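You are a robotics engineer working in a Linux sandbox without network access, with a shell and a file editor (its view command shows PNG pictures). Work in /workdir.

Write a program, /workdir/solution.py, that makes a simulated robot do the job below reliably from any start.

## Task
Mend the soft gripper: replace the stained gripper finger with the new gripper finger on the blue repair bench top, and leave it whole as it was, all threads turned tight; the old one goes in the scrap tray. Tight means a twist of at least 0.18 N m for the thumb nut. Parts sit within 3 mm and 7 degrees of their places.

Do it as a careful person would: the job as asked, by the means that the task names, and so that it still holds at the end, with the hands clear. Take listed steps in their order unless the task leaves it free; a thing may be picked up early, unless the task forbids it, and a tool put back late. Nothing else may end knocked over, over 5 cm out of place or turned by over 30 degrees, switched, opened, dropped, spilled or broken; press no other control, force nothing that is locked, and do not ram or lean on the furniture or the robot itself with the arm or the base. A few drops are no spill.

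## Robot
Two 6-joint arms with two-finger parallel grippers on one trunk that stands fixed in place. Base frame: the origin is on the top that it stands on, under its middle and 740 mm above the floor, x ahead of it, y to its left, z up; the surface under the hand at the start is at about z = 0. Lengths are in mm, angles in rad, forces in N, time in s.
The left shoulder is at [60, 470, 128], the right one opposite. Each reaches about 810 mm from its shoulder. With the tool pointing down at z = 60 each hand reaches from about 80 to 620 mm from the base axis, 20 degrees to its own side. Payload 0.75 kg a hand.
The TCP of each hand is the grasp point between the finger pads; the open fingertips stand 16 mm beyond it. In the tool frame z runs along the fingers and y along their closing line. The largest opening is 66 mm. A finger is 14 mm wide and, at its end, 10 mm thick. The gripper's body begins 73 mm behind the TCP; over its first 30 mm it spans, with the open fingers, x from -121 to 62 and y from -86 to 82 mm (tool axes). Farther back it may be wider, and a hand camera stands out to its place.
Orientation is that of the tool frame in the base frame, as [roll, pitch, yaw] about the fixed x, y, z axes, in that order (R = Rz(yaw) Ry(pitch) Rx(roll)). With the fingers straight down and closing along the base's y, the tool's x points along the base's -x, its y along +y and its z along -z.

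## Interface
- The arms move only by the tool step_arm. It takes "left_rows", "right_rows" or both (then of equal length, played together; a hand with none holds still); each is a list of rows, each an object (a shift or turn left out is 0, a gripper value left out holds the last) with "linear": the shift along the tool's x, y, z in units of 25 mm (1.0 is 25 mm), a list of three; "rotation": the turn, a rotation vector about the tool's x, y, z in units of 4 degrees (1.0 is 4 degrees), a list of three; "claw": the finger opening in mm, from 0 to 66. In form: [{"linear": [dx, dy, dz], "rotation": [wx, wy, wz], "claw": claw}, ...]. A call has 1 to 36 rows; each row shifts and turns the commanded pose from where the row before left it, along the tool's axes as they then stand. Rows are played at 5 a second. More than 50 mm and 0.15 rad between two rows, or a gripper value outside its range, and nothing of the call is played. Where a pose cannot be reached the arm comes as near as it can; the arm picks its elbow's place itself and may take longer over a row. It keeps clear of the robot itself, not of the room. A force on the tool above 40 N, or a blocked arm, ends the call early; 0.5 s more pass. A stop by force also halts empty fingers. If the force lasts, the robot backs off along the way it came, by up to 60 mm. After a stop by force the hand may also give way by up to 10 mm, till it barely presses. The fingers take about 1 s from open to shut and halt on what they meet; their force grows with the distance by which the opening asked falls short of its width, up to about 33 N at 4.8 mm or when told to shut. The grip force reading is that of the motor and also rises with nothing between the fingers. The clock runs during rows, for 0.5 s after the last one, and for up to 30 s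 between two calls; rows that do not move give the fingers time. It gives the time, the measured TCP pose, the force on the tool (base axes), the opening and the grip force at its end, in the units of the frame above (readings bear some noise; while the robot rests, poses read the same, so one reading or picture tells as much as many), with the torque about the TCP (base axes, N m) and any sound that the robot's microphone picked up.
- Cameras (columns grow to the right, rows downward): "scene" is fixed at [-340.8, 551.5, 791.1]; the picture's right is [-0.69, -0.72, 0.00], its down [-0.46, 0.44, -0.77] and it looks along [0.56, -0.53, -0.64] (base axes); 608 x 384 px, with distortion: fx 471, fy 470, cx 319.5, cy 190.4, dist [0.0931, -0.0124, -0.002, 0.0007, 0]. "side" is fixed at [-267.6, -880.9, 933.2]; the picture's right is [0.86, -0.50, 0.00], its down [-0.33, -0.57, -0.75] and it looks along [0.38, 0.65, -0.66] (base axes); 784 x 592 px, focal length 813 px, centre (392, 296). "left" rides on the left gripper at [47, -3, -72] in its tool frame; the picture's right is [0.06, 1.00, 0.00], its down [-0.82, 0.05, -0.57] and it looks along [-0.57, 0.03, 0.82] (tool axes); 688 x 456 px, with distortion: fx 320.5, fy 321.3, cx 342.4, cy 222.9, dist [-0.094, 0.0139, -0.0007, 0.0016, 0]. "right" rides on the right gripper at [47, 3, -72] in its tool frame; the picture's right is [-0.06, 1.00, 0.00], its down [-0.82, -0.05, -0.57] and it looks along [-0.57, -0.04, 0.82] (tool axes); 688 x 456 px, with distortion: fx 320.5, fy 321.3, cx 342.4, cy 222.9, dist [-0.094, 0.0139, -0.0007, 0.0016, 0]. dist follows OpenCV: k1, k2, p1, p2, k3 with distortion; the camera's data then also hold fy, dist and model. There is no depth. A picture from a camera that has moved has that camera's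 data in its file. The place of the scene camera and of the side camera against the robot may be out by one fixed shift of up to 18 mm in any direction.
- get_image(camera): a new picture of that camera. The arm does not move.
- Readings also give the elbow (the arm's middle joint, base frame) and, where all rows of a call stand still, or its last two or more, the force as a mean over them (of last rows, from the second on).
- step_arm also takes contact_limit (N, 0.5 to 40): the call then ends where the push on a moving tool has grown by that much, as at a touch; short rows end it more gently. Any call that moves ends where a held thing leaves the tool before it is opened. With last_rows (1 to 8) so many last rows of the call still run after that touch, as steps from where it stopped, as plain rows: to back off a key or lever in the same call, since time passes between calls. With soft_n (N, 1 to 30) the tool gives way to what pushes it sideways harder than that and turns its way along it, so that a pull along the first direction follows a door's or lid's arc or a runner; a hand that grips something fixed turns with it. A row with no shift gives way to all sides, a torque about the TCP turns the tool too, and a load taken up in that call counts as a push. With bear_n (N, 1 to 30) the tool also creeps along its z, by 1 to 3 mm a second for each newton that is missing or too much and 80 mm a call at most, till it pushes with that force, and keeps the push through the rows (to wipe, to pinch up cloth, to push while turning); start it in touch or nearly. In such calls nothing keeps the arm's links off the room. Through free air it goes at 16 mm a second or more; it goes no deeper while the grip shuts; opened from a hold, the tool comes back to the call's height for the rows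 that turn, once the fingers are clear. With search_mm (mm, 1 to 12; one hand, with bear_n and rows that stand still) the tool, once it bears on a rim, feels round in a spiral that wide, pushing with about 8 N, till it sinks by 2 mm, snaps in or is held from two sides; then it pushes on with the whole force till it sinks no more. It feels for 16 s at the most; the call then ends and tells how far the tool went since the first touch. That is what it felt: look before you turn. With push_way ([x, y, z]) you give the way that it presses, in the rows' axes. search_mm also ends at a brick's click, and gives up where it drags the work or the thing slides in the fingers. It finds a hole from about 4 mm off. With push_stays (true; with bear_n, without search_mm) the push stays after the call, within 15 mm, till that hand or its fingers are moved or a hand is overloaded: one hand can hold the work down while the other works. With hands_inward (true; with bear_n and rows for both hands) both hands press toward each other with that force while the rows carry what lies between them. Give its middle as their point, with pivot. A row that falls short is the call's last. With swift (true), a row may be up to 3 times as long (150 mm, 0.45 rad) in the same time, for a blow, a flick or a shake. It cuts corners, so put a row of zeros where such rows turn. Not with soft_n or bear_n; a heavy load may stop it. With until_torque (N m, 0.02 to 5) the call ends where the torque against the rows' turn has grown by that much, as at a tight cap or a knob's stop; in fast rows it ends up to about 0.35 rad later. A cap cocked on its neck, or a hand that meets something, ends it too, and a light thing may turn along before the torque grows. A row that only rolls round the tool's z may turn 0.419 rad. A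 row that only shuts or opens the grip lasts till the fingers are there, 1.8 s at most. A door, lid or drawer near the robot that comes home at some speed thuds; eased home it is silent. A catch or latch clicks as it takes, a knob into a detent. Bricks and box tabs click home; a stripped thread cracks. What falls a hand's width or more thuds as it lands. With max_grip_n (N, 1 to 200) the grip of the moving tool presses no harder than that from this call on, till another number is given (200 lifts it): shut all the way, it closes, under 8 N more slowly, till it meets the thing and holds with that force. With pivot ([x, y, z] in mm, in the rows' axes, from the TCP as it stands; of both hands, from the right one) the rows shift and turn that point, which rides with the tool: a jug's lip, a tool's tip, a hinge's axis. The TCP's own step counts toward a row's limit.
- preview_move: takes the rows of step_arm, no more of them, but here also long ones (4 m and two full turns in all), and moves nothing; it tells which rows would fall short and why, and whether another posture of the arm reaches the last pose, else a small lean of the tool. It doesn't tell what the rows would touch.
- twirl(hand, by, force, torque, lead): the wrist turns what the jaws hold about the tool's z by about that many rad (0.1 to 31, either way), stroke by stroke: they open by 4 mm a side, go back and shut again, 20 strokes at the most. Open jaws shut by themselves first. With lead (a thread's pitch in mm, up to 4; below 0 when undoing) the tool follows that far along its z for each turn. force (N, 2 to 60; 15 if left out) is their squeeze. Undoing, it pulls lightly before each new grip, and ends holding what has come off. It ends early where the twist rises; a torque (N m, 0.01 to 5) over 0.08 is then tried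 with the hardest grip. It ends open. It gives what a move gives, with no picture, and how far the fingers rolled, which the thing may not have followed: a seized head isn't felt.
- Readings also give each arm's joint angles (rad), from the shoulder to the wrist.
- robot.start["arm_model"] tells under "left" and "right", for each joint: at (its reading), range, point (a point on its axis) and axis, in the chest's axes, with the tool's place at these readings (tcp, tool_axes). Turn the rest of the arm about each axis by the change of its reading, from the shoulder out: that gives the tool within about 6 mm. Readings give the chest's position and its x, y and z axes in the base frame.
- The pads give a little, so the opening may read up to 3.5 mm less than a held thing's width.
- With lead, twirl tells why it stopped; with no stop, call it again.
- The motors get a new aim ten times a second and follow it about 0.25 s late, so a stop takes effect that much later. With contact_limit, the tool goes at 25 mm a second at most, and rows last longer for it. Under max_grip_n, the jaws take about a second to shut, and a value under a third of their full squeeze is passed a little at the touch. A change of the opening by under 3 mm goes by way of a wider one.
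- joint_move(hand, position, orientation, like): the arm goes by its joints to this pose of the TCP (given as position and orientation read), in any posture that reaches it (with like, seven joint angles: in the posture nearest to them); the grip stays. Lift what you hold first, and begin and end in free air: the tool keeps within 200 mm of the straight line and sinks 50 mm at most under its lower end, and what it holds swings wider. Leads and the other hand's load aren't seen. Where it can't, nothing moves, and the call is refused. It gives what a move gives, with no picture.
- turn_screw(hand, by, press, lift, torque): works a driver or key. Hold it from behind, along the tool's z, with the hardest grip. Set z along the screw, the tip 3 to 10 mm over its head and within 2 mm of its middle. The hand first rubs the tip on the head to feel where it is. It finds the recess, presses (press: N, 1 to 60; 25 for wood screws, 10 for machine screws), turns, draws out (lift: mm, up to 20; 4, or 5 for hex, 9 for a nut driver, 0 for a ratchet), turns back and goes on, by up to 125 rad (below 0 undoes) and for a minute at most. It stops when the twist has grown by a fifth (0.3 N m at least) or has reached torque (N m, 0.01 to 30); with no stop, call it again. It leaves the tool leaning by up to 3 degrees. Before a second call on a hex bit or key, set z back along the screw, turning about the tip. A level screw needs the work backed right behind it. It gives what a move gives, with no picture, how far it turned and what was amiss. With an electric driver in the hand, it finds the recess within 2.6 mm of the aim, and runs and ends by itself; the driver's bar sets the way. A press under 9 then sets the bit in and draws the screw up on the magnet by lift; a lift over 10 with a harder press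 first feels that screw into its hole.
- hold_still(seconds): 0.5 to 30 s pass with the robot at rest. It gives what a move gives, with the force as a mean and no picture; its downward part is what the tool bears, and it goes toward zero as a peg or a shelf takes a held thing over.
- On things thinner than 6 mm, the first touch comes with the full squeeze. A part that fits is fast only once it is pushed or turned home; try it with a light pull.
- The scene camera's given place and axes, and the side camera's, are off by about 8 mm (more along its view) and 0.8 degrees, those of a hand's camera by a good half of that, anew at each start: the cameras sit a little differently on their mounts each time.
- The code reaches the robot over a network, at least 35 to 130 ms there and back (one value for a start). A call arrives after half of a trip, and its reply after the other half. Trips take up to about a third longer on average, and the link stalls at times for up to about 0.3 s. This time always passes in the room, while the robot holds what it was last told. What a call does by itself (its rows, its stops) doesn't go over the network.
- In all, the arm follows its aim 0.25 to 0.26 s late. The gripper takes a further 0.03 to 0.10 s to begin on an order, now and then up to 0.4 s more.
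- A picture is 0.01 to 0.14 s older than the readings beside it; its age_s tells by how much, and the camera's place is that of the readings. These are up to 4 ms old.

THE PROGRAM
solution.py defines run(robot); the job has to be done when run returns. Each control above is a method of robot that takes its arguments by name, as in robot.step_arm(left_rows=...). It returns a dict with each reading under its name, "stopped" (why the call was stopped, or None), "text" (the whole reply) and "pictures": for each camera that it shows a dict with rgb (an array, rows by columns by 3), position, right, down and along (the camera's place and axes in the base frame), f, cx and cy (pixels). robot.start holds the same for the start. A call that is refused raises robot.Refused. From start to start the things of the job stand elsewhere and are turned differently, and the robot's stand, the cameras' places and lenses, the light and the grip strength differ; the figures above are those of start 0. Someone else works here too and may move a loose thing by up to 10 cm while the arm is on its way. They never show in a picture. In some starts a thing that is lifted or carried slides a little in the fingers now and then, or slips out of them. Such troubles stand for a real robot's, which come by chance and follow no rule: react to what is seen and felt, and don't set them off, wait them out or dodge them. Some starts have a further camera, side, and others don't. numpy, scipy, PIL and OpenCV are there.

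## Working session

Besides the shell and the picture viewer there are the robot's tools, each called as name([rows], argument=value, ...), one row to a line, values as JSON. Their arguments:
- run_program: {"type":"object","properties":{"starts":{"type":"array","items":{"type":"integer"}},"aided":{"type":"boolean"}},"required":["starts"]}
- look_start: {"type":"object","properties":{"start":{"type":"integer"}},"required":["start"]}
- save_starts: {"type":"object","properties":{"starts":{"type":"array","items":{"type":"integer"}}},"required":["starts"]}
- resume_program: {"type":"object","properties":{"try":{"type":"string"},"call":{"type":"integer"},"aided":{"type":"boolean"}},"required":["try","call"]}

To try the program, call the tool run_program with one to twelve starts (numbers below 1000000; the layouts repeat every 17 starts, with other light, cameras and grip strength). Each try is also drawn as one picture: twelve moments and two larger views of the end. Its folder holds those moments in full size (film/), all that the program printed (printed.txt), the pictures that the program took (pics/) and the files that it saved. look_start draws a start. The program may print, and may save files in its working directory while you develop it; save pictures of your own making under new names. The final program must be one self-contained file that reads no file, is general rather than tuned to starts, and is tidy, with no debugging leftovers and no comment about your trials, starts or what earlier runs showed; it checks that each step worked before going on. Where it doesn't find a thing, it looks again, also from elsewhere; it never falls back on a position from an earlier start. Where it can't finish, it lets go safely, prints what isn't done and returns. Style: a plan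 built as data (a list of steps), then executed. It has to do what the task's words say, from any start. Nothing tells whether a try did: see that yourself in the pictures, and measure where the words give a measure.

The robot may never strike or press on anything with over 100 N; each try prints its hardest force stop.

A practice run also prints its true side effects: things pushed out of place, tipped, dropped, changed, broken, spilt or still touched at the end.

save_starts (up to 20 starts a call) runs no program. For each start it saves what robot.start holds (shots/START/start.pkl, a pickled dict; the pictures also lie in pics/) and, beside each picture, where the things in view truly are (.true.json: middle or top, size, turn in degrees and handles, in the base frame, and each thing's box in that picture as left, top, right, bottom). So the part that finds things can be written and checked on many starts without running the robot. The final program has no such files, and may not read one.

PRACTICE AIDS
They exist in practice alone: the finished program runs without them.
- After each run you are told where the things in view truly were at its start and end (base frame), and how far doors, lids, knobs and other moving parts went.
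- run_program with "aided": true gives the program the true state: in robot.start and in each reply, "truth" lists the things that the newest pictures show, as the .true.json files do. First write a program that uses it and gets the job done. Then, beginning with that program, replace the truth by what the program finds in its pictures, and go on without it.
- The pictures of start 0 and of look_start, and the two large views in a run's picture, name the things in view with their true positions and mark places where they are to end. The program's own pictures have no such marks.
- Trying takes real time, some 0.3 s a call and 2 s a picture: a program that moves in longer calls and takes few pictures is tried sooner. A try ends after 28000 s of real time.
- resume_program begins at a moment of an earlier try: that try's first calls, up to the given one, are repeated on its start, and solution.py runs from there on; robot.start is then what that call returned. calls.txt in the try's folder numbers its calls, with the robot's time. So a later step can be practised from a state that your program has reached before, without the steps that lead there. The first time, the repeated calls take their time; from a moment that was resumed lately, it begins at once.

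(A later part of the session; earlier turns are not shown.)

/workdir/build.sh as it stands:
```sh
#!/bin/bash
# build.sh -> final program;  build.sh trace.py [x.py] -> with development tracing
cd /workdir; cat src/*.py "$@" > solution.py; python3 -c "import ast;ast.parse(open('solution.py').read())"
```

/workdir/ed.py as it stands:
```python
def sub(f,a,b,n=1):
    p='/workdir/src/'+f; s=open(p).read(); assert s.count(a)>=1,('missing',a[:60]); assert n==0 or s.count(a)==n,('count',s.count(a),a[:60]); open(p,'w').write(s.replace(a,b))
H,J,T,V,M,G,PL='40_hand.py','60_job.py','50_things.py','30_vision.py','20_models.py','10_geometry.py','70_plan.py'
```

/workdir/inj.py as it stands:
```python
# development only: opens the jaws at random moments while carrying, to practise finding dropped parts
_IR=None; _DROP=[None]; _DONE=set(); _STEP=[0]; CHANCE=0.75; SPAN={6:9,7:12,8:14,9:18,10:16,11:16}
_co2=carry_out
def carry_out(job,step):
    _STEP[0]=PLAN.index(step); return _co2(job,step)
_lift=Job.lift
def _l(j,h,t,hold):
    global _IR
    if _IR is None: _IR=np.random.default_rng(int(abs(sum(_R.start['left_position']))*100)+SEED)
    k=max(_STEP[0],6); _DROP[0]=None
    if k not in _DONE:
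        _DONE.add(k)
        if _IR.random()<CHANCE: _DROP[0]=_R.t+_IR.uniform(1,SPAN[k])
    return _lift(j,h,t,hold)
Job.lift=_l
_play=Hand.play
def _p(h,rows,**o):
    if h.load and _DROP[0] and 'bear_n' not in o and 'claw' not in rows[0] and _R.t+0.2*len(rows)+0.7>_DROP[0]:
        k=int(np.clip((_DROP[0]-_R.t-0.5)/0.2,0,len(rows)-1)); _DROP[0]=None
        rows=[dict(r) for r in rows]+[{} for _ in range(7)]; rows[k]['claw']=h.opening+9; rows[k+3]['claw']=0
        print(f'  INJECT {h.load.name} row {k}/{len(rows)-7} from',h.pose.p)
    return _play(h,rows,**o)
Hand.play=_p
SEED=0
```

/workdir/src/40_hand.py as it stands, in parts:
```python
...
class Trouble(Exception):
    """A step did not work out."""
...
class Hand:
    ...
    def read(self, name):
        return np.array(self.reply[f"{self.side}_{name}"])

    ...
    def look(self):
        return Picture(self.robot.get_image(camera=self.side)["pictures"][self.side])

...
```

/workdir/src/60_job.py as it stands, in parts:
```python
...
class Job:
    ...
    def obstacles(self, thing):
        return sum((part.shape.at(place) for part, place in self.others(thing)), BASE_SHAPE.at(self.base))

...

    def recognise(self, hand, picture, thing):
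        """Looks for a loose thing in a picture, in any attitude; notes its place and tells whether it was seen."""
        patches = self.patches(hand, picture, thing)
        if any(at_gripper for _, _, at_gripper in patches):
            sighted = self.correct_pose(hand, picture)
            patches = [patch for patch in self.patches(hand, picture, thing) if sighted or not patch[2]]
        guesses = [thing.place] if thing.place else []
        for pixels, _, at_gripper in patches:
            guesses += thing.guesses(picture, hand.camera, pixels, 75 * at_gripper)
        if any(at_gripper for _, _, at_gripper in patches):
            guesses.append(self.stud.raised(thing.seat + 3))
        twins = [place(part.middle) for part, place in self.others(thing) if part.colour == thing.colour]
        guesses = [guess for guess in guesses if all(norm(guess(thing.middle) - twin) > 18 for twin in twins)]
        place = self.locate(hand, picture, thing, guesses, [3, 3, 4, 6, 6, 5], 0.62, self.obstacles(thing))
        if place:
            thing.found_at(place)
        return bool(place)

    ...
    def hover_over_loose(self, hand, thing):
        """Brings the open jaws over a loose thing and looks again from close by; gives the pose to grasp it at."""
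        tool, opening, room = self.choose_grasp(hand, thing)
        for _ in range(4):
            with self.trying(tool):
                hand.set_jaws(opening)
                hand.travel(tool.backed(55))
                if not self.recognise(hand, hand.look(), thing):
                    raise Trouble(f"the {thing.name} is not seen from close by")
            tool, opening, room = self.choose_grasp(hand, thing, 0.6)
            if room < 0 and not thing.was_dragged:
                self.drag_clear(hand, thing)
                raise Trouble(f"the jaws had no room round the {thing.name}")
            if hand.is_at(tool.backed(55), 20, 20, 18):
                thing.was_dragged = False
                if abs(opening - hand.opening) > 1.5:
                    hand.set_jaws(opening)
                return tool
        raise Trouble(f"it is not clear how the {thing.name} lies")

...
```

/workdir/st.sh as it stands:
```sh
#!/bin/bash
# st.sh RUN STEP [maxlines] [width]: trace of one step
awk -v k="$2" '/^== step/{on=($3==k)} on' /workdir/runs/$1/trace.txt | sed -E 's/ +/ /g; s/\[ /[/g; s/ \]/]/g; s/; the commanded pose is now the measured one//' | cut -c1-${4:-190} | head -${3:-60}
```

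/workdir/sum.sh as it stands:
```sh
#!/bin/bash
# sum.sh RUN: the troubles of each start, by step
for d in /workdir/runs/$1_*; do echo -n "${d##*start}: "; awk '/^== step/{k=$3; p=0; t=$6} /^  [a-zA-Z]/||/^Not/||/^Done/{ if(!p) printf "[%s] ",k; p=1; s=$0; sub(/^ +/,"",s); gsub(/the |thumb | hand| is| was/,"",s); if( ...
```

```bash
cd /workdir && cat > e.py <<'EOF'
exec(open('ed.py').read())
sub(J,"def recognise(self, hand, picture, thing):","def recognise(self, hand, picture, thing, least=0.62):")
sub(J,"[3, 3, 4, 6, 6, 5], 0.62, self.obstacles(thing))","[3, 3, 4, 6, 6, 5], least, self.obstacles(thing))")
sub(J,"if not self.recognise(hand, hand.look(), thing):\n                    raise Trouble(f\"the {thing.name} is not seen from close by\")","if not self.recognise(hand, hand.look(), thing, 0.46):\n                    raise Trouble(f\"the {thing.name} is not seen from close by\")")
EOF
python3 e.py && ./build.sh trace.py inj.py && echo ok
```

```text
ok
```

run_program(starts=[1,2,4,5,7,12,16,0,3,9,10,13], aided=true)

```text
start 1: the program ran to its end; ended at 1072 s after 586 calls; force stops 4, the hardest at 46 N; side effects: grip scrap was dropped, not set down; picture: runs/021_start1/film.png
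truly, at the start (base frame, mm): gripper finger middle [139.0, 37.0, 40.0], turned 90.0 degrees; gripper finger middle [171.0, 170.0, 10.0], turned 66.0 degrees; clamp collar middle [182.0, 38.0, 57.0], turned -90.0 degrees; clamp collar middle [182.0, -38.0, 57.0], turned -90.0 degrees; thumb nut middle [182.0, 38.0, 72.0], turned -90.0 degrees; thumb nut middle [182.0, -38.0, 72.0], turned -90.0 degrees; stained gripper finger middle [138.0, -37.0, 40.0], turned -90.0 degrees; grip scrap top [120.0, -280.0, 4.0], turned -90.0 degrees; scrap tray middle [120.0, -280.0, 15.0], turned -90.0 degrees; leaflet middle [486.0, 252.0, 133.0], turned -83.0 degrees
truly, at the end (base frame, mm): gripper finger middle [139.0, 37.0, 40.0], turned 90.0 degrees; gripper finger middle [138.0, -37.0, 40.0], turned -90.0 degrees; clamp collar middle [182.0, 38.0, 57.0], turned -90.0 degrees; clamp collar middle [182.0, -39.0, 57.0], turned 179.0 degrees; thumb nut middle [182.0, 38.0, 72.0], turned -112.0 degrees; thumb nut middle [182.0, -38.0, 72.0], turned 27.0 degrees; stained gripper finger middle [89.0, -299.0, 20.0], turned 174.0 degrees; grip scrap top [87.0, -303.0, 4.0], turned -95.0 degrees; scrap tray middle [87.0, -303.0, 15.0], turned -95.0 degrees; leaflet middle [486.0, 252.0, 133.0], turned -83.0 degrees
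Done: the new finger is fitted, both thumb nuts are tight, and the stained finger lies in the scrap tray.

start 2: the program ran to its end; ended at 905 s after 494 calls; force stops 0; side effects: none; picture: runs/021_start2/film.png
truly, at the start (base frame, mm): gripper finger middle [139.0, 37.0, 40.0], turned 90.0 degrees; gripper finger middle [291.0, 162.0, 10.0], turned 77.0 degrees; clamp collar middle [182.0, 38.0, 57.0], turned -90.0 degrees; clamp collar middle [182.0, -38.0, 57.0], turned -90.0 degrees; thumb nut middle [182.0, 38.0, 72.0], turned -90.0 degrees; thumb nut middle [182.0, -38.0, 72.0], turned -90.0 degrees; stained gripper finger middle [138.0, -37.0, 40.0], turned -90.0 degrees; grip scrap top [120.0, -280.0, 4.0], turned -90.0 degrees; scrap tray middle [120.0, -280.0, 15.0], turned -90.0 degrees; leaflet middle [485.0, 359.0, 133.0], turned -91.0 degrees
truly, at the end (base frame, mm): gripper finger middle [139.0, 37.0, 40.0], turned 90.0 degrees; gripper finger middle [139.0, -37.0, 40.0], turned -90.0 degrees; clamp collar middle [182.0, 38.0, 57.0], turned -90.0 degrees; clamp collar middle [182.0, -38.0, 57.0], turned -155.0 degrees; thumb nut middle [182.0, 38.0, 72.0], turned -113.0 degrees; thumb nut middle [182.0, -38.0, 72.0], turned -47.0 degrees; stained gripper finger middle [113.0, -269.0, 14.0], turned 92.0 degrees; grip scrap top [120.0, -280.0, 4.0], turned -90.0 degrees; scrap tray middle [120.0, -280.0, 15.0], turned -90.0 degrees; leaflet middle [485.0, 359.0, 133.0], turned -91.0 degrees
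Done: the new finger is fitted, both thumb nuts are tight, and the stained finger lies in the scrap tray.

start 4: the program ran to its end; ended at 1277 s after 689 calls; force stops 0; side effects: grip worn was dropped, not set down; picture: runs/021_start4/film.png
truly, at the start (base frame, mm): gripper finger middle [139.0, 37.0, 40.0], turned 90.0 degrees; gripper finger middle [101.0, 242.0, 10.0], turned 129.0 degrees; clamp collar middle [182.0, 38.0, 57.0], turned -90.0 degrees; clamp collar middle [182.0, -38.0, 57.0], turned -90.0 degrees; thumb nut middle [182.0, 38.0, 72.0], turned -90.0 degrees; thumb nut middle [182.0, -38.0, 72.0], turned -90.0 degrees; stained gripper finger middle [138.0, -37.0, 40.0], turned -90.0 degrees; grip scrap top [120.0, -280.0, 4.0], turned -90.0 degrees; leaflet middle [410.0, 310.0, 133.0], turned -86.0 degrees; scrap tray middle [120.0, -280.0, 15.0], turned -90.0 degrees
truly, at the end (base frame, mm): gripper finger middle [139.0, 37.0, 40.0], turned 90.0 degrees; gripper finger middle [139.0, -37.0, 40.0], turned -90.0 degrees; clamp collar middle [182.0, 38.0, 57.0], turned -90.0 degrees; clamp collar middle [182.0, -37.0, 57.0], turned 119.0 degrees; thumb nut middle [182.0, 38.0, 72.0], turned -112.0 degrees; thumb nut middle [182.0, -38.0, 72.0], turned -90.0 degrees; stained gripper finger middle [109.0, -283.0, 14.0], turned -90.0 degrees; grip scrap top [120.0, -286.0, 4.0], turned -92.0 degrees; leaflet middle [410.0, 310.0, 133.0], turned -86.0 degrees; scrap tray middle [120.0, -286.0, 15.0], turned -92.0 degrees
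Done: the new finger is fitted, both thumb nuts are tight, and the stained finger lies in the scrap tray.

start 5: the program ran to its end; ended at 1027 s after 548 calls; force stops 0; side effects: none; picture: runs/021_start5/film.png
truly, at the start (base frame, mm): gripper finger middle [139.0, 37.0, 40.0], turned 90.0 degrees; gripper finger middle [203.0, 308.0, 10.0], turned -109.0 degrees; clamp collar middle [182.0, 38.0, 57.0], turned -90.0 degrees; clamp collar middle [182.0, -38.0, 57.0], turned -90.0 degrees; thumb nut middle [182.0, 38.0, 72.0], turned -90.0 degrees; thumb nut middle [182.0, -38.0, 72.0], turned -90.0 degrees; stained gripper finger middle [138.0, -37.0, 40.0], turned -90.0 degrees; grip scrap top [120.0, -280.0, 4.0], turned -90.0 degrees; scrap tray middle [120.0, -280.0, 15.0], turned -90.0 degrees; leaflet middle [456.0, 346.0, 133.0], turned -102.0 degrees
truly, at the end (base frame, mm): gripper finger middle [139.0, 37.0, 40.0], turned 90.0 degrees; gripper finger middle [139.0, -37.0, 40.0], turned -90.0 degrees; clamp collar middle [182.0, 38.0, 57.0], turned -90.0 degrees; clamp collar middle [182.0, -39.0, 57.0], turned -87.0 degrees; thumb nut middle [182.0, 38.0, 72.0], turned -113.0 degrees; thumb nut middle [182.0, -38.0, 72.0], turned -123.0 degrees; stained gripper finger middle [111.0, -282.0, 14.0], turned -87.0 degrees; grip scrap top [120.0, -280.0, 4.0], turned -90.0 degrees; scrap tray middle [120.0, -280.0, 15.0], turned -90.0 degrees; leaflet middle [456.0, 346.0, 133.0], turned -102.0 degrees
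Done: the new finger is fitted, both thumb nuts are tight, and the stained finger lies in the scrap tray.

start 7: the program ran to its end; ended at 879 s after 483 calls; force stops 0; side effects: none; picture: runs/021_start7/film.png
truly, at the start (base frame, mm): gripper finger middle [139.0, 87.0, 40.0], turned 90.0 degrees; gripper finger middle [139.0, 271.0, 10.0], turned 30.0 degrees; clamp collar middle [182.0, 88.0, 57.0], turned -90.0 degrees; clamp collar middle [182.0, 12.0, 57.0], turned -90.0 degrees; thumb nut middle [182.0, 88.0, 72.0], turned -90.0 degrees; thumb nut middle [182.0, 12.0, 72.0], turned -90.0 degrees; stained gripper finger middle [139.0, 13.0, 40.0], turned -90.0 degrees; grip scrap top [120.0, -230.0, 4.0], turned -90.0 degrees; leaflet middle [501.0, 390.0, 133.0], turned -89.0 degrees; scrap tray middle [120.0, -230.0, 15.0], turned -90.0 degrees
truly, at the end (base frame, mm): gripper finger middle [139.0, 87.0, 40.0], turned 90.0 degrees; gripper finger middle [138.0, 14.0, 40.0], turned -92.0 degrees; clamp collar middle [182.0, 88.0, 57.0], turned -90.0 degrees; clamp collar middle [183.0, 12.0, 57.0], turned -105.0 degrees; thumb nut middle [182.0, 88.0, 72.0], turned -113.0 degrees; thumb nut middle [182.0, 12.0, 72.0], turned 51.0 degrees; stained gripper finger middle [132.0, -230.0, 14.0], turned -90.0 degrees; grip scrap top [120.0, -230.0, 4.0], turned -90.0 degrees; scrap tray middle [120.0, -230.0, 15.0], turned -90.0 degrees; leaflet middle [501.0, 390.0, 133.0], turned -89.0 degrees
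Done: the new finger is fitted, both thumb nuts are tight, and the stained finger lies in the scrap tray.

start 12: the program ran to its end; ended at 451 s after 459 calls; force stops 1, the hardest at 43 N; side effects: none; picture: runs/021_start12/film.png
truly, at the start (base frame, mm): gripper finger middle [139.0, 37.0, 40.0], turned 90.0 degrees; gripper finger middle [86.0, 289.0, 10.0], turned -26.0 degrees; clamp collar middle [182.0, 38.0, 57.0], turned -90.0 degrees; clamp collar middle [182.0, -38.0, 57.0], turned -90.0 degrees; thumb nut middle [182.0, 38.0, 72.0], turned -90.0 degrees; thumb nut middle [182.0, -38.0, 72.0], turned -90.0 degrees; stained gripper finger middle [138.0, -37.0, 40.0], turned -90.0 degrees; grip scrap top [120.0, -280.0, 4.0], turned -90.0 degrees; leaflet middle [469.0, 223.0, 133.0], turned -99.0 degrees; scrap tray middle [120.0, -280.0, 15.0], turned -90.0 degrees
truly, at the end (base frame, mm): gripper finger middle [139.0, 37.0, 40.0], turned 90.0 degrees; gripper finger middle [86.0, 289.0, 10.0], turned -26.0 degrees; clamp collar middle [182.0, 38.0, 57.0], turned -90.0 degrees; clamp collar middle [100.0, -38.0, 14.0], turned -127.0 degrees; thumb nut middle [182.0, 38.0, 72.0], turned -90.0 degrees; thumb nut middle [269.0, -169.0, 8.0], turned -134.0 degrees; stained gripper finger middle [139.0, -34.0, 40.0], turned -94.0 degrees; grip scrap top [120.0, -280.0, 4.0], turned -90.0 degrees; scrap tray middle [120.0, -280.0, 15.0], turned -90.0 degrees
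Not done: set the collar aside; put the stained finger in the scrap tray; fit the new finger; put the collar b

start 16: the program ran to its end; ended at 411 s after 625 calls; force stops 0; side effects: none; picture: runs/021_start16/film.png
truly, at the start (base frame, mm): gripper finger middle [139.0, 37.0, 40.0], turned 90.0 degrees; gripper finger middle [138.0, 168.0, 10.0], turned 113.0 degrees; clamp collar middle [182.0, 38.0, 57.0], turned -90.0 degrees; clamp collar middle [182.0, -38.0, 57.0], turned -90.0 degrees; thumb nut middle [182.0, 38.0, 72.0], turned -90.0 degrees; thumb nut middle [182.0, -38.0, 72.0], turned -90.0 degrees; stained gripper finger middle [138.0, -37.0, 40.0], turned -90.0 degrees; grip scrap top [120.0, -280.0, 4.0], turned -90.0 degrees; leaflet middle [475.0, 210.0, 133.0], turned -80.0 degrees; scrap tray middle [120.0, -280.0, 15.0], turned -90.0 degrees
truly, at the end (base frame, mm): gripper finger middle [139.0, 37.0, 40.0], turned 90.0 degrees; gripper finger middle [138.0, 168.0, 10.0], turned 113.0 degrees; clamp collar middle [182.0, 38.0, 57.0], turned -90.0 degrees; clamp collar middle [182.0, -38.0, 57.0], turned -90.0 degrees; thumb nut middle [182.0, 38.0, 72.0], turned -90.0 degrees; thumb nut middle [42.0, 37.0, 13.0], turned 138.0 degrees; stained gripper finger middle [138.0, -37.0, 40.0], turned -90.0 degrees; grip scrap top [120.0, -280.0, 4.0], turned -90.0 degrees; leaflet middle [475.0, 210.0, 133.0], turned -80.0 degrees; scrap tray middle [120.0, -280.0, 15.0], turned -90.0 degrees
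Not done: set the thumb nut aside; set the collar aside; put the stained finger in the scrap tray; fit the new

start 0: the program ran to its end; ended at 1058 s after 610 calls; force stops 0; side effects: grip nut1 on the floor; picture: runs/021_start0/film.png
truly, at the start (base frame, mm): gripper finger middle [139.0, 37.0, 40.0], turned 90.0 degrees; gripper finger middle [216.0, 254.0, 10.0], turned 141.0 degrees; clamp collar middle [182.0, 38.0, 57.0], turned -90.0 degrees; clamp collar middle [182.0, -38.0, 57.0], turned -90.0 degrees; thumb nut middle [182.0, 38.0, 72.0], turned -90.0 degrees; thumb nut middle [182.0, -38.0, 72.0], turned -90.0 degrees; stained gripper finger middle [138.0, -37.0, 40.0], turned -90.0 degrees; grip scrap top [120.0, -280.0, 4.0], turned -90.0 degrees; scrap tray middle [120.0, -280.0, 15.0], turned -90.0 degrees; leaflet middle [486.0, 320.0, 133.0], turned -84.0 degrees
truly, at the end (base frame, mm): gripper finger middle [139.0, 37.0, 40.0], turned 90.0 degrees; gripper finger middle [138.0, -36.0, 40.0], turned -91.0 degrees; clamp collar middle [182.0, 38.0, 57.0], turned -90.0 degrees; clamp collar middle [182.0, -38.0, 57.0], turned -180.0 degrees; thumb nut middle [182.0, 38.0, 72.0], turned -90.0 degrees; thumb nut middle [-1077.0, 2611.0, -727.0], turned -75.0 degrees; stained gripper finger middle [131.0, -281.0, 14.0], turned -91.0 degrees; grip scrap top [120.0, -280.0, 4.0], turned -90.0 degrees; scrap tray middle [120.0, -280.0, 15.0], turned -90.0 degrees; leaflet middle [486.0, 320.0, 133.0], turned -84.0 degrees
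Not done: start the thumb nut on its thread; run the thumb nut down; turn the thumb nut tight; see that the ot

start 3: the program ran to its end; ended at 669 s after 368 calls; force stops 0; side effects: none; picture: runs/021_start3/film.png
truly, at the start (base frame, mm): gripper finger middle [138.0, 37.0, 40.0], turned 90.0 degrees; gripper finger middle [46.0, 310.0, 10.0], turned 121.0 degrees; clamp collar middle [182.0, 38.0, 57.0], turned -90.0 degrees; clamp collar middle [182.0, -38.0, 57.0], turned -90.0 degrees; thumb nut middle [182.0, 38.0, 72.0], turned -90.0 degrees; thumb nut middle [182.0, -38.0, 72.0], turned -90.0 degrees; stained gripper finger middle [138.0, -37.0, 40.0], turned -90.0 degrees; grip scrap top [120.0, -280.0, 4.0], turned -90.0 degrees; leaflet middle [423.0, 210.0, 133.0], turned -89.0 degrees; scrap tray middle [120.0, -280.0, 15.0], turned -90.0 degrees
truly, at the end (base frame, mm): gripper finger middle [138.0, 37.0, 40.0], turned 90.0 degrees; gripper finger middle [138.0, -36.0, 40.0], turned -90.0 degrees; clamp collar middle [182.0, 38.0, 57.0], turned -90.0 degrees; clamp collar middle [182.0, -37.0, 57.0], turned -148.0 degrees; thumb nut middle [182.0, 38.0, 72.0], turned -112.0 degrees; thumb nut middle [182.0, -38.0, 72.0], turned 164.0 degrees; stained gripper finger middle [127.0, -280.0, 14.0], turned -90.0 degrees; grip scrap top [120.0, -280.0, 4.0], turned -90.0 degrees; scrap tray middle [120.0, -280.0, 15.0], turned -90.0 degrees; leaflet middle [423.0, 210.0, 133.0], turned -89.0 degrees
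Done: the new finger is fitted, both thumb nuts are tight, and the stained finger lies in the scrap tray.

start 9: the program ran to its end; ended at 736 s after 409 calls; force stops 0; side effects: none; picture: runs/021_start9/film.png
truly, at the start (base frame, mm): gripper finger middle [139.0, 87.0, 40.0], turned 90.0 degrees; gripper finger middle [217.0, 272.0, 10.0], turned -162.0 degrees; clamp collar middle [182.0, 88.0, 57.0], turned -90.0 degrees; clamp collar middle [182.0, 12.0, 57.0], turned -90.0 degrees; thumb nut middle [182.0, 88.0, 72.0], turned -90.0 degrees; thumb nut middle [182.0, 12.0, 72.0], turned -90.0 degrees; stained gripper finger middle [139.0, 13.0, 40.0], turned -90.0 degrees; grip scrap top [120.0, -230.0, 4.0], turned -90.0 degrees; leaflet middle [436.0, 321.0, 133.0], turned -93.0 degrees; scrap tray middle [120.0, -230.0, 15.0], turned -90.0 degrees
truly, at the end (base frame, mm): gripper finger middle [139.0, 87.0, 40.0], turned 90.0 degrees; gripper finger middle [138.0, 13.0, 40.0], turned -91.0 degrees; clamp collar middle [182.0, 88.0, 57.0], turned -90.0 degrees; clamp collar middle [182.0, 12.0, 57.0], turned -167.0 degrees; thumb nut middle [182.0, 88.0, 72.0], turned -112.0 degrees; thumb nut middle [182.0, 12.0, 72.0], turned -169.0 degrees; stained gripper finger middle [121.0, -230.0, 14.0], turned -91.0 degrees; grip scrap top [120.0, -230.0, 4.0], turned -90.0 degrees; scrap tray middle [120.0, -230.0, 15.0], turned -90.0 degrees; leaflet middle [436.0, 321.0, 133.0], turned -93.0 degrees
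Done: the new finger is fitted, both thumb nuts are tight, and the stained finger lies in the scrap tray.

start 10: the program ran to its end; ended at 762 s after 431 calls; force stops 0; side effects: none; picture: runs/021_start10/film.png
truly, at the start (base frame, mm): gripper finger middle [139.0, 37.0, 40.0], turned 90.0 degrees; gripper finger middle [95.0, 153.0, 10.0], turned -58.0 degrees; clamp collar middle [182.0, 38.0, 57.0], turned -90.0 degrees; clamp collar middle [182.0, -38.0, 57.0], turned -90.0 degrees; thumb nut middle [182.0, 38.0, 72.0], turned -90.0 degrees; thumb nut middle [182.0, -38.0, 72.0], turned -90.0 degrees; stained gripper finger middle [138.0, -37.0, 40.0], turned -90.0 degrees; grip scrap top [120.0, -280.0, 4.0], turned -90.0 degrees; leaflet middle [457.0, 223.0, 133.0], turned -87.0 degrees; scrap tray middle [120.0, -280.0, 15.0], turned -90.0 degrees
truly, at the end (base frame, mm): gripper finger middle [139.0, 37.0, 40.0], turned 90.0 degrees; gripper finger middle [138.0, -36.0, 40.0], turned -91.0 degrees; clamp collar middle [182.0, 38.0, 57.0], turned -90.0 degrees; clamp collar middle [182.0, -38.0, 57.0], turned -159.0 degrees; thumb nut middle [182.0, 38.0, 72.0], turned -112.0 degrees; thumb nut middle [182.0, -38.0, 72.0], turned 117.0 degrees; stained gripper finger middle [124.0, -267.0, 14.0], turned 91.0 degrees; grip scrap top [120.0, -280.0, 4.0], turned -90.0 degrees; scrap tray middle [120.0, -280.0, 15.0], turned -90.0 degrees; leaflet middle [457.0, 223.0, 133.0], turned -87.0 degrees
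Done: the new finger is fitted, both thumb nuts are tight, and the stained finger lies in the scrap tray.

start 13: the program ran to its end; ended at 884 s after 517 calls; force stops 0; side effects: none; picture: runs/021_start13/film.png
truly, at the start (base frame, mm): gripper finger middle [139.0, 37.0, 40.0], turned 90.0 degrees; gripper finger middle [159.0, 137.0, 10.0], turned 114.0 degrees; clamp collar middle [182.0, 38.0, 57.0], turned -90.0 degrees; clamp collar middle [182.0, -38.0, 57.0], turned -90.0 degrees; thumb nut middle [182.0, 38.0, 72.0], turned -90.0 degrees; thumb nut middle [182.0, -38.0, 72.0], turned -90.0 degrees; stained gripper finger middle [138.0, -37.0, 40.0], turned -90.0 degrees; grip scrap top [120.0, -280.0, 4.0], turned -90.0 degrees; leaflet middle [389.0, 341.0, 133.0], turned -87.0 degrees; scrap tray middle [120.0, -280.0, 15.0], turned -90.0 degrees
truly, at the end (base frame, mm): gripper finger middle [139.0, 37.0, 40.0], turned 90.0 degrees; gripper finger middle [138.0, -36.0, 40.0], turned -91.0 degrees; clamp collar middle [182.0, 38.0, 57.0], turned -90.0 degrees; clamp collar middle [182.0, -39.0, 57.0], turned -120.0 degrees; thumb nut middle [182.0, 38.0, 72.0], turned -111.0 degrees; thumb nut middle [182.0, -38.0, 72.0], turned 154.0 degrees; stained gripper finger middle [112.0, -280.0, 20.0], turned 1.0 degrees; grip scrap top [120.0, -280.0, 4.0], turned -90.0 degrees; leaflet middle [389.0, 341.0, 133.0], turned -87.0 degrees; scrap tray middle [120.0, -280.0, 15.0], turned -90.0 degrees
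Done: the new finger is fitted, both thumb nuts are tight, and the stained finger lies in the scrap tray.
```

```bash
cd /workdir; ./sum.sh 021
```

```text
0: [9] INJ; new finger has slipped out; [10] INJ; collar has slipped out; [11] INJ; nut has slipped out; right does not find nut; left does not find nut; right does not find nut; left does not find nut; right does not find nut; left does not find nut; right does not find nut; left does not find nut; right does not find nut; left does not find nut; right does not find nut; Not done: start nut on its thr; t=418
1: [6] INJ; nut has slipped out; [7] INJ; collar has slipped out; [8] INJ; stained finger has slipped out; jaws do not get round stained ; something in way of stained fi; stained finger not in tray; [9] INJ; new finger has slipped out; [15] Done: new finger fitted, both ; t=1069
10: [6] INJ; nut has slipped out; [7] INJ; collar has slipped out; [8] INJ; stained finger has slipped out; [9] INJ; new finger has slipped out; jaws do not get round new fing; [15] Done: new finger fitted, both ; t=758
12: [6] INJ; nut has slipped out; [7] INJ; collar has slipped out; right arm does not reach there; left stopped on its way; left arm does not reach there; right stopped on its way; +right arm does not reach there; left arm does not reach there; Not done: set collar aside; pu; t=190
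13: [6] INJ; nut has slipped out; [8] INJ; stained finger has slipped out; stained finger not seen from c; stained finger not in tray; [10] INJ; collar has slipped out; [11] INJ; nut has slipped out; [15] Done: new finger fitted, both ; t=880
16: [6] INJ; nut has slipped out; right arm does not reach there; left arm does not reach there; right arm does not reach there; left arm does not reach there; right arm does not reach there; left arm does not reach there; right arm does not reach there; Not done: set nut aside; set c; t=127
2: [6] INJ; nut has slipped out; [7] INJ; collar has slipped out; [8] INJ; stained finger has slipped out; stained finger not seen from c; [9] INJ; new finger has slipped out; [11] INJ; nut has slipped out; [15] Done: new finger fitted, both ; t=901
3: [6] INJ; nut has slipped out; [7] INJ; collar has slipped out; [8] INJ; [10] +collar has slipped out; [11] INJ; [15] Done: new finger fitted, both ; t=665
4: [6] INJ; nut has slipped out; jaws had no room round nut; [7] INJ; collar has slipped out; [8] INJ; stained finger has slipped out; [9] INJ; new finger has slipped out; left stopped on its way; +jaws do not get round new fing; +[10] INJ; collar has slipped out; [11] INJ; nut has slipped out; [15] Done: new finger fitted, both ; t=1273
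5: [6] INJ; nut has slipped out; [8] INJ; stained finger has slipped out; [9] INJ; new finger has slipped out; [10] INJ; collar has slipped out; [11] INJ; nut has slipped out; [15] Done: new finger fitted, both ; t=1023
7: [6] INJ; nut has slipped out; [8] INJ; something in way of stained fi; [11] jaws do not get round nut; [15] Done: new finger fitted, both ; t=875
9: [6] INJ; nut has slipped out; [7] INJ; collar has slipped out; [9] INJ; new finger has slipped out; [10] INJ; collar has slipped out; [15] Done: new finger fitted, both ; t=732
```

```bash
cd /workdir && ./st.sh 021_start4 8 100 200 | grep -vE "settle|jaws [0-9]" | tail -32; echo; ./st.sh 021_start1 8 200 210 | grep -vE "settle" | sed -n '14,110p'
```

```text
== step 8 call 157 t=306 put the stained finger in the scrap tray
 159 312s shift r [183.6 -49.2 130.] gap [-0.5 -0.2 1.5] [0.2 0.2 -0.1] F[-0.1 -4.1 -0.6] Tz0.00 w51.9/0
 160 313s shift r [183.6 -49.2 105.] gap [-0.3 -0.8 -1.7] [-0.4 0.3 -0.] F[-0.3 0. 0.7] Tz-0.02 w51.9/0
 161 313s sight True 0.75/391 [0.6 -1.4 5.5] [-9.2 -7.2 -3.1]
 161 313s locate stained finger 0.83/98 [136.3 -47.6 40.9] -0.8 tilt 0.6 true [([138.0, -37.0, 39.0], 0.0, 2)]
 162 316s shift r [183.6 -49.2 82.] gap [0.1 -0.1 0.4] [-0.1 -0. -0.1] F[0.4 0.3 1.9] Tz0.02 w51.9/0
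 163 318s shift r [183.6 -49.2 67.] gap [0.7 0.9 1.2] [0.4 -0.2 0.2] F[-0.3 0.4 1.7] Tz0.00 w51.9/0
 164 320s lower r [183.6 -49.2 50.] gap [0.1 -0.3 -1.] [-0.4 -0. 0.2] F[0. 0.6 1.] Tz-0.03 w51.9/0
 166 323s shift r [182.5 -49.5 111.1] gap [-1.5 -0.8 6.] [0.8 -0.2 -0.2] F[0.7 0.8 -2.2] Tz0.02 w31.0/31 load@stud[1.3 0.5 86.1]
 167 324s shift r [182.5 -49.5 111.1] gap [-0.9 -0.5 -1.6] [-0.1 -0. 0.2] F[2.6 4.1 -0.5] Tz0.02 w31.0/32 load@stud[0.8 0.5 93.7]
 168 324s locate stained finger 0.77/84 [137.5 -47.9 104.] -0.3 tilt 0.5 hold [-1.6 -0.2 -1.6] [0.5 -0.4] true [([139.0, -37.0, 103.0], 1.0, 2)]
 169 327s shift r [176.9 -231.1 110.6] gap [-0.2 -0.4 -8.] [-0.7 -0.1 -0.2] F[0.9 3.2 0.1] Tz0.00 w31.0/30
 170 329s shift r [150.7 -293.6 110.] gap [-0.5 -1.9 -3.3] [-0.8 0.2 0.2] F[1.6 2.9 -1.1] Tz-0.04 w31.0/31
 171 329s locate scrap tray 0.99/45 0.09/32 0.44/32 [120.8 -292.2 15.1] -2.1 tilt 0.4 true [([120.0, -283.0, 15.0], -1.0, 0)]
 INJECT stained finger row 0/3 from [151.3 -291.7 113.3]
 TEXT ['heard: thud']
 173 333s shift r [166.6 -294.8 68.6] gap [0.3 0.3 1.6] [0.2 0.1 -0.2] F[-1. 0.2 1.4] Tz-0.05 w0.0/24
 the stained finger has slipped out
 the stained finger is no longer in the jaws
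 175 336s shift r [166.1 -295.5 130.] gap [-1. -0.4 0.1] [-0. -0.3 0.3] F[0.5 0.3 -2.3] Tz0.02 w12.1/0
 177 340s shift r [60.7 -292.2 220.] gap [-1.3 -2. -1.2] [-0.3 0.9 -0.3] F[0.6 -0.3 -2.1] Tz0.05 w66.1/0
 178 340s locate scrap tray 0.95/130 0.95/130 [117.9 -298. 12.1] -2.0 tilt 1.2 true [([120.0, -283.0, 15.0], -1.0, 0)]
 179 342s shift r [98.8 -293.4 220.] gap [0.5 2. -1.7] [-0.3 -0.1 0.1] F[1.1 1.3 -0.2] Tz0.00 w66.1/0
 180 342s locate stained finger 0.94/174 0.72/184 0.56/188 0.94/174 0.71/195 0.44/190 0.53/224 0.53/224 [107.8 -294.6 10.1] -0.5 tilt 0.8 true [([110.0, -282.0, 14.0], 0.0, 0)]
 181 347s shift r [47.8 -294.6 220.] gap [2.1 3.2 -1.7] [-0.8 0.1 0.] F[0.6 2.7 2.2] Tz0.01 w66.1/0
 182 347s locate stained finger 0.94/238 0.93/238 0.92/238 0.53/201 0.67/238 0.72/238 0.64/201 0.67/201 0.47/202 [110.1 -296.1 10.2] -0.4 tilt 3.6 true [([110.0, -282.0, 14.0], 0.0, 0)]

 155 314s jaws 0 [197.9 -42.6 48.3] F[-0.3 -2. 4.1] Tz0.00 w31.0/32
 156 316s shift r [197.9 -42.6 110.5] gap [0.3 0.2 6.2] [0.7 -0.1 0.2] F[0.2 0.6 -3.6] Tz0.01 w31.0/32 load@stud[-0.4 -0.5 85.9]
 157 317s shift r [197.9 -42.6 110.5] gap [0.3 -0.2 1.] [0.3 -0.1 -0.] F[0.8 -0.3 -2.8] Tz0.01 w31.0/32 load@stud[-0.4 -0. 91.1]
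 158 317s locate stained finger 0.79/85 [151.2 -42.3 100.9] 1.0 tilt 0.4 hold [-1.1 -0.1 -1.3] [-0. -0.3] true [([137.0, -38.0, 101.0], 1.0, 0)]
 INJECT stained finger row 7/8 from [197.6 -42.4 109.4]
 159 322s shift r [196.1 -224.4 110.9] gap [0.5 -2.5 -11.5] [-1.2 0.1 -0.3] F[1.8 3.1 1.1] Tz0.02 w0.0/25
 160 324s shift r [196.1 -224.4 110.9] gap [0. -0.3 -0.5] [-0.1 0.1 0.1] F[0.4 1.2 2.4] Tz0.01 w0.0/24
 the stained finger has slipped out
 the stained finger is no longer in the jaws
 161 325s jaws 12.0 [196.6 -224.4 110.6] F[0. 0.4 2.3] Tz-0.01 w12.1/0
 162 326s shift r [196.6 -224.4 130.] gap [1.2 0.8 0.6] [0.2 0.1 -0.2] F[-0.5 -0.4 -2.7] Tz0.04 w12.1/0
 163 328s jaws 66.0 [195.6 -225.2 130.1] F[0.3 1.2 -1.2] Tz0.01 w66.1/0
 164 330s shift r [81.6 -280.8 220.] gap [-2.1 0.6 0.3] [0.1 0.4 0.2] F[0.5 0.6 -2.6] Tz-0.03 w66.1/0
 165 330s locate scrap tray 0.95/130 0.97/130 [143.5 -282.6 8.1] -0.7 tilt 0.6 true [([120.0, -280.0, 15.0], 0.0, 0)]
 166 333s shift r [135.8 -223. 220.] gap [0.7 -0.7 2.5] [0.8 -0.2 -0.2] F[-0.2 -2.1 -1.1] Tz-0.03 w66.1/0
 167 333s locate stained finger 0.41/238 0.93/207 0.95/207 0.86/206 0.85/204 0.47/202 0.75/205 0.38/201 [169.1 -193.2 13.1] -5.0 tilt 86.8 true [([150.0, -189.0, 16.0], 85.0, 90)]
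 168 338s shift r [109.1 -193.2 220.] gap [0.7 1.1 -0.1] [-0. -0. -0.2] F[-0.7 -3.2 -1.2] Tz-0.01 w66.1/0
 169 338s locate stained finger 0.94/210 0.54/238 0.97/210 0.97/208 0.91/206 0.55/202 0.86/207 0.45/201 0.33/199 [168. -192.6 14.1] -5.9 tilt 91.0 true [([150.0, -189.0, 16.0], 85.0, 90)]
 170 338s locate stained finger 0.97/210 0.54/238 0.96/210 0.97/207 0.89/206 0.55/202 0.85/207 0.47/201 0.38/199 [167.6 -194.1 14.7] -5.9 tilt 91.3 true [([150.0, -189.0, 16.0], 85.0, 90)]
 171 338s grasp [179. -195.3 22.9] yaw -6 lean 0 open 41 room 0.9
 172 348s jaws 40.675497051261175 [108. -192.2 220.9] F[0.6 -1.3 -1.1] Tz-0.03 w40.7/0
 173 349s shift r [179. -195.3 130.] gap [1.1 -2.4 -0.6] [-0.1 0.1 0.3] F[0. 0.8 2.1] Tz0.02 w40.7/0
 174 351s shift r [179. -195.3 77.9] gap [-2.1 -0. 0.2] [-0.2 -0.2 0.2] F[0.5 1.1 2.2] Tz0.00 w40.7/0
 175 351s locate stained finger 0.94/158 0.33/216 0.66/193 0.68/189 0.55/208 0.29/209 0.35/202 0.61/182 0.39/203 [164.4 -194.1 15.6] -4.5 tilt 89.9 true [([150.0, -189.0, 16.0], 85.0, 90)]
 176 351s grasp [175.8 -195. 23.6] yaw -5 lean 0 open 40 room 0.6
 177 357s shift r [175.8 -195. 55.6] gap [-1.3 0.7 -1.6] [0.1 0.1 0.1] F[1.1 0.2 2.8] Tz0.00 w40.7/0
 178 359s shift r [175.8 -195. 40.6] gap [0.1 -3. -5.] [-0.7 0.1 -0.] F[0.1 -1. 18.8] Tz-0.04 w40.9/1
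 179 360s shift r [175.8 -195. 40.6] gap [0.1 -2.9 -2.8] [-0.7 0.4 -0.4] F[-1.8 -1.8 28.9] Tz-0.02 w41.1/1
 180 361s shift r [175.8 -195. 40.6] gap [0.2 -0.9 -3.4] [-0.4 0. -0.4] F[-0.2 -0.8 32.9] Tz0.05 w41.1/1
 STOP 181 stopped in row 4 (right hand): the force on the tool passed its limit at 43 N (the readings are from after the stop)
 182 363s lower r [175.8 -195. 23.6] gap [0.3 -1.5 -16.9] [-0.6 0.2 -0.8] F[-0.7 0.6 26.9] Tz0.05 w41.4/2
 the jaws do not get round the stained finger
 183 365s shift r [175.5 -193.5 130.] gap [1.9 6.6 15.2] [2.2 -0.8 0.7] F[0.8 0. -3.7] Tz-0.02 w40.8/0
 184 367s shift r [175.5 -193.5 130.] gap [-0.4 0.8 -1.1] [-0.1 0. 0.1] F[-1.6 0.9 -2.7] Tz-0.03 w40.8/0
 185 368s jaws 66.0 [176.2 -194.1 131.5] F[-0.5 0. -2.7] Tz-0.05 w65.9/0
 186 370s shift r [83.4 -282.6 220.] gap [-0.6 -1.6 0.1] [-0.3 0.4 0.2] F[0.9 1.7 -3.1] Tz0.00 w65.9/0
 187 370s locate scrap tray 0.30/130 0.27/73 NONE 2 true [([27.0, -378.0, 191.0], 0.0, 4)]
 STOP 188 stopped in row 5 (right hand): the force on the tool passed its limit at 46 N (the readings are from after the stop)
 TEXT ['the right upper arm leant on something, up to 45 N', 'hardest press of base, trunk or arm so far: 44 N']
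 TEXT ['the right upper arm leant on something, up to 7 N', 'hardest press of base, trunk or arm so far: 44 N']
 189 374s shift r [77.1 -474.1 220.] gap [-9.1 -167.5 -18.2] [-7.6 1.5 1.4] F[-0.2 6.7 0.9] Tz-0.10 w58.4/0
 190 374s locate scrap tray 0.30/130 0.28/73 NONE 2 true [([27.0, -395.0, 198.0], -1.0, 9)]
 STOP 191 stopped in row 4 (right hand): the force on the tool passed its limit at 46 N (the readings are from after the stop)
 TEXT ['the right upper arm leant on something, up to 44 N', 'hardest press of base, trunk or arm so far: 44 N']
 TEXT ['the right upper arm leant on something, up to 8 N', 'hardest press of base, trunk or arm so far: 44 N']
 192 377s shift r [77.2 -470.9 220.] gap [-11.9 -149.3 -33.1] [-12.9 2.4 -0.2] F[-0.7 1.8 -2.] Tz-0.13 w52.5/0
 193 377s locate scrap tray 0.40/118 0.31/73 NONE 2 true [([28.0, -402.0, 205.0], -2.0, 14)]
 TEXT ['the right upper arm leant on something, up to 11 N', 'hardest press of base, trunk or arm so far: 44 N']
 194 382s shift r [118.9 -337.4 220.] gap [-0.4 0.4 -0.3] [0.9 -0. 0.4] F[1.2 0.4 2.3] Tz-0.01 w52.9/0
 195 382s locate scrap tray 0.62/116 0.58/83 [124.9 -287.7 25.2] -5.8 tilt 4.1 true [([90.0, -324.0, 59.0], -5.0, 50)]
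 TEXT ['hardest press of base, trunk or arm so far: 44 N']
 196 387s shift r [104.4 -194.1 220.] gap [-0.2 1.5 2.9] [0.3 -0.1 -0.1] F[-0.2 -3.5 -1.5] Tz-0.01 w52.9/0
 197 387s locate stained finger 0.96/210 0.54/238 0.96/210 0.97/208 0.89/206 0.92/204 0.88/207 0.60/204 0.40/201 [168.3 -192.4 14.4] -6.0 tilt 90.7 true [([150.0, -189.0, 16.0], 85.0, 90)]
 198 387s locate stained finger 0.97/210 0.52/238 0.97/210 0.97/208 0.89/206 0.52/202 0.42/203 0.66/203 0.41/199 [168.3 -193.8 14.1] -6.0 tilt 90.9 true [([150.0, -189.0, 16.0], 85.0, 90)]
 199 387s grasp [179.7 -195. 18.2] yaw 174 lean 0 open 27 room 3.0
 TEXT ['hardest press of base, trunk or arm so far: 44 N']
 200 397s jaws 27.490209469947047 [104.7 -193.1 218.3] F[0.2 0. 0.7] Tz0.01 w27.9/0
 TEXT ['hardest press of base, trunk or arm so far: 44 N']
 TEXT ['hardest press of base, trunk or arm so far: 44 N']
 202 405s shift r [179.7 -195. 130.] gap [0.3 -2.1 -2.1] [-0.5 -0.1 0.3] F[-0.3 1.6 1.5] Tz-0.02 w27.9/0
 TEXT ['hardest press of base, trunk or arm so far: 44 N']
 203 407s shift r [179.7 -195. 73.2] gap [0.3 0.4 -0.9] [-0.2 0. -0.2] F[0.3 0.3 2.6] Tz0.00 w27.9/0
 204 407s locate stained finger 0.97/168 0.48/156 0.89/187 0.67/203 0.84/217 0.37/173 0.68/208 0.53/194 0.54/202 [165.7 -194.1 15.5] -4.4 tilt 90.1 true [([150.0, -189.0, 16.0], 85.0, 90)]
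 205 407s grasp [177.1 -195. 17.5] yaw 176 lean 0 open 27 room 2.6
 TEXT ['hardest press of base, trunk or arm so far: 44 N']
 206 413s shift r [177.1 -195. 49.5] gap [-1.6 -0.5 2.] [0.3 -0. 0.2] F[0.9 -0.1 1.1] Tz-0.01 w27.9/0
 TEXT ['hardest press of base, trunk or arm so far: 44 N']
 207 415s shift r [177.1 -195. 34.5] gap [-0. 0.4 -1.1] [-0.1 0. -0.] F[0.3 1.2 1.9] Tz0.01 w27.9/0
 TEXT ['hardest press of base, trunk or arm so far: 44 N']
 208 416s lower r [177.1 -195. 17.5] gap [0.4 -0.2 -0.9] [-0.2 0. -0.2] F[0.5 0.5 2.3] Tz-0.05 w27.9/0
 TEXT ['hardest press of base, trunk or arm so far: 44 N']
 209 418s jaws 0 [176.8 -194.7 17.9] F[1.4 1.2 6.7] Tz0.00 w19.7/32
 TEXT ['hardest press of base, trunk or arm so far: 44 N']
 210 419s shift r [176.8 -194.7 65.1] gap [0.7 0.9 2.7] [0. -0. 0.] F[1.5 0.6 -3.7] Tz0.01 w19.7/32
 211 419s locate stained finger 0.96/138 [164.5 -194.9 60.7] -4.4 tilt 91.1 hold [35.8 -9.8 3.] [-0.1 -57.3] true [([149.0, -190.0, 61.0], 78.0, 90)]
 TEXT ['hardest press of base, trunk or arm so far: 44 N']
 212 421s shift r [196.1 -224.4 68.4] gap [-0.5 -2.9 -1.1] [-0.1 -0.1 0.] F[1. 3.1 -1.9] Tz0.00 w19.7/32
 TEXT ['hardest press of base, trunk or arm so far: 44 N']
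 213 429s shift r [196.1 -224.4 69.] gap [0.7 1.6 -2.4] [-0.1 0.1 -0.] F[0.9 0.3 -1.3] Tz0.05 w19.7/32
 TEXT ['hardest press of base, trunk or arm so far: 44 N']
 214 431s shift r [154.7 -286.7 110.] gap [-0.2 -1.6 -2.9] [-0.5 0.3 0.2] F[1.1 2.3 0.2] Tz0.05 w19.7/32
 215 431s locate scrap tray 0.00/42 0.48/27 NONE 2 true [([90.0, -324.0, 59.0], -5.0, 50)]
 TEXT ['hardest press of base, trunk or arm so far: 44 N']
 216 433s shift r [154.9 -285.1 130.] gap [0.8 0.9 1.9] [0.4 -0.2 0.2] F[0.4 -0.5 -3.8] Tz-0.02 w19.7/32
 TEXT ['hardest press of base, trunk or arm so far: 44 N']
 217 435s shift r [64.7 -286.7 220.] gap [-1. -3.7 -0.9] [-0.2 0.4 -0.2] F[1.3 -0.1 -2.4] Tz0.01 w19.7/32
 218 435s locate scrap tray 0.00/32 0.19/40 NONE 2 true [([90.0, -324.0, 59.0], -5.0, 50)]
 TEXT ['hardest press of base, trunk or arm so far: 44 N']
 219 437s shift r [15. -385. 220.] gap [2.8 0.5 -4.3] [-1.6 -0.3 0.1] F[-0.4 1.6 1.4] Tz0.02 w19.7/33
 220 437s locate scrap tray 0.27/51 0.21/54 NONE 2 true [([90.0, -324.0, 59.0], -5.0, 50)]
 TEXT ['hardest press of base, trunk or arm so far: 44 N']
 221 440s shift r [2.6 -298.2 220.] gap [-3.1 2.6 4.9] [1.2 0.5 -0.2] F[0.9 -1.9 -2.] Tz-0.02 w19.7/32
 222 440s locate scrap tray 0.16/28 0.08/34 0.21/38 0.00/18 NONE 4 true [([90.0, -324.0, 59.0], -5.0, 50)]
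 TEXT ['hardest press of base, trunk or arm so far: 44 N']
 223 444s shift r [211.3 -383. 220.] gap [4.2 3.6 -3.4] [-0.5 -1.1 0.2] F[-2.4 -0.1 -2.4] Tz0.00 w19.7/33
 224 444s locate scrap tray 0.13/41 0.09/52 NONE 2 true [([90.0, -324.0, 59.0], -5.0, 50)]
 TEXT ['hardest press of base, trunk or arm so far: 44 N']
```

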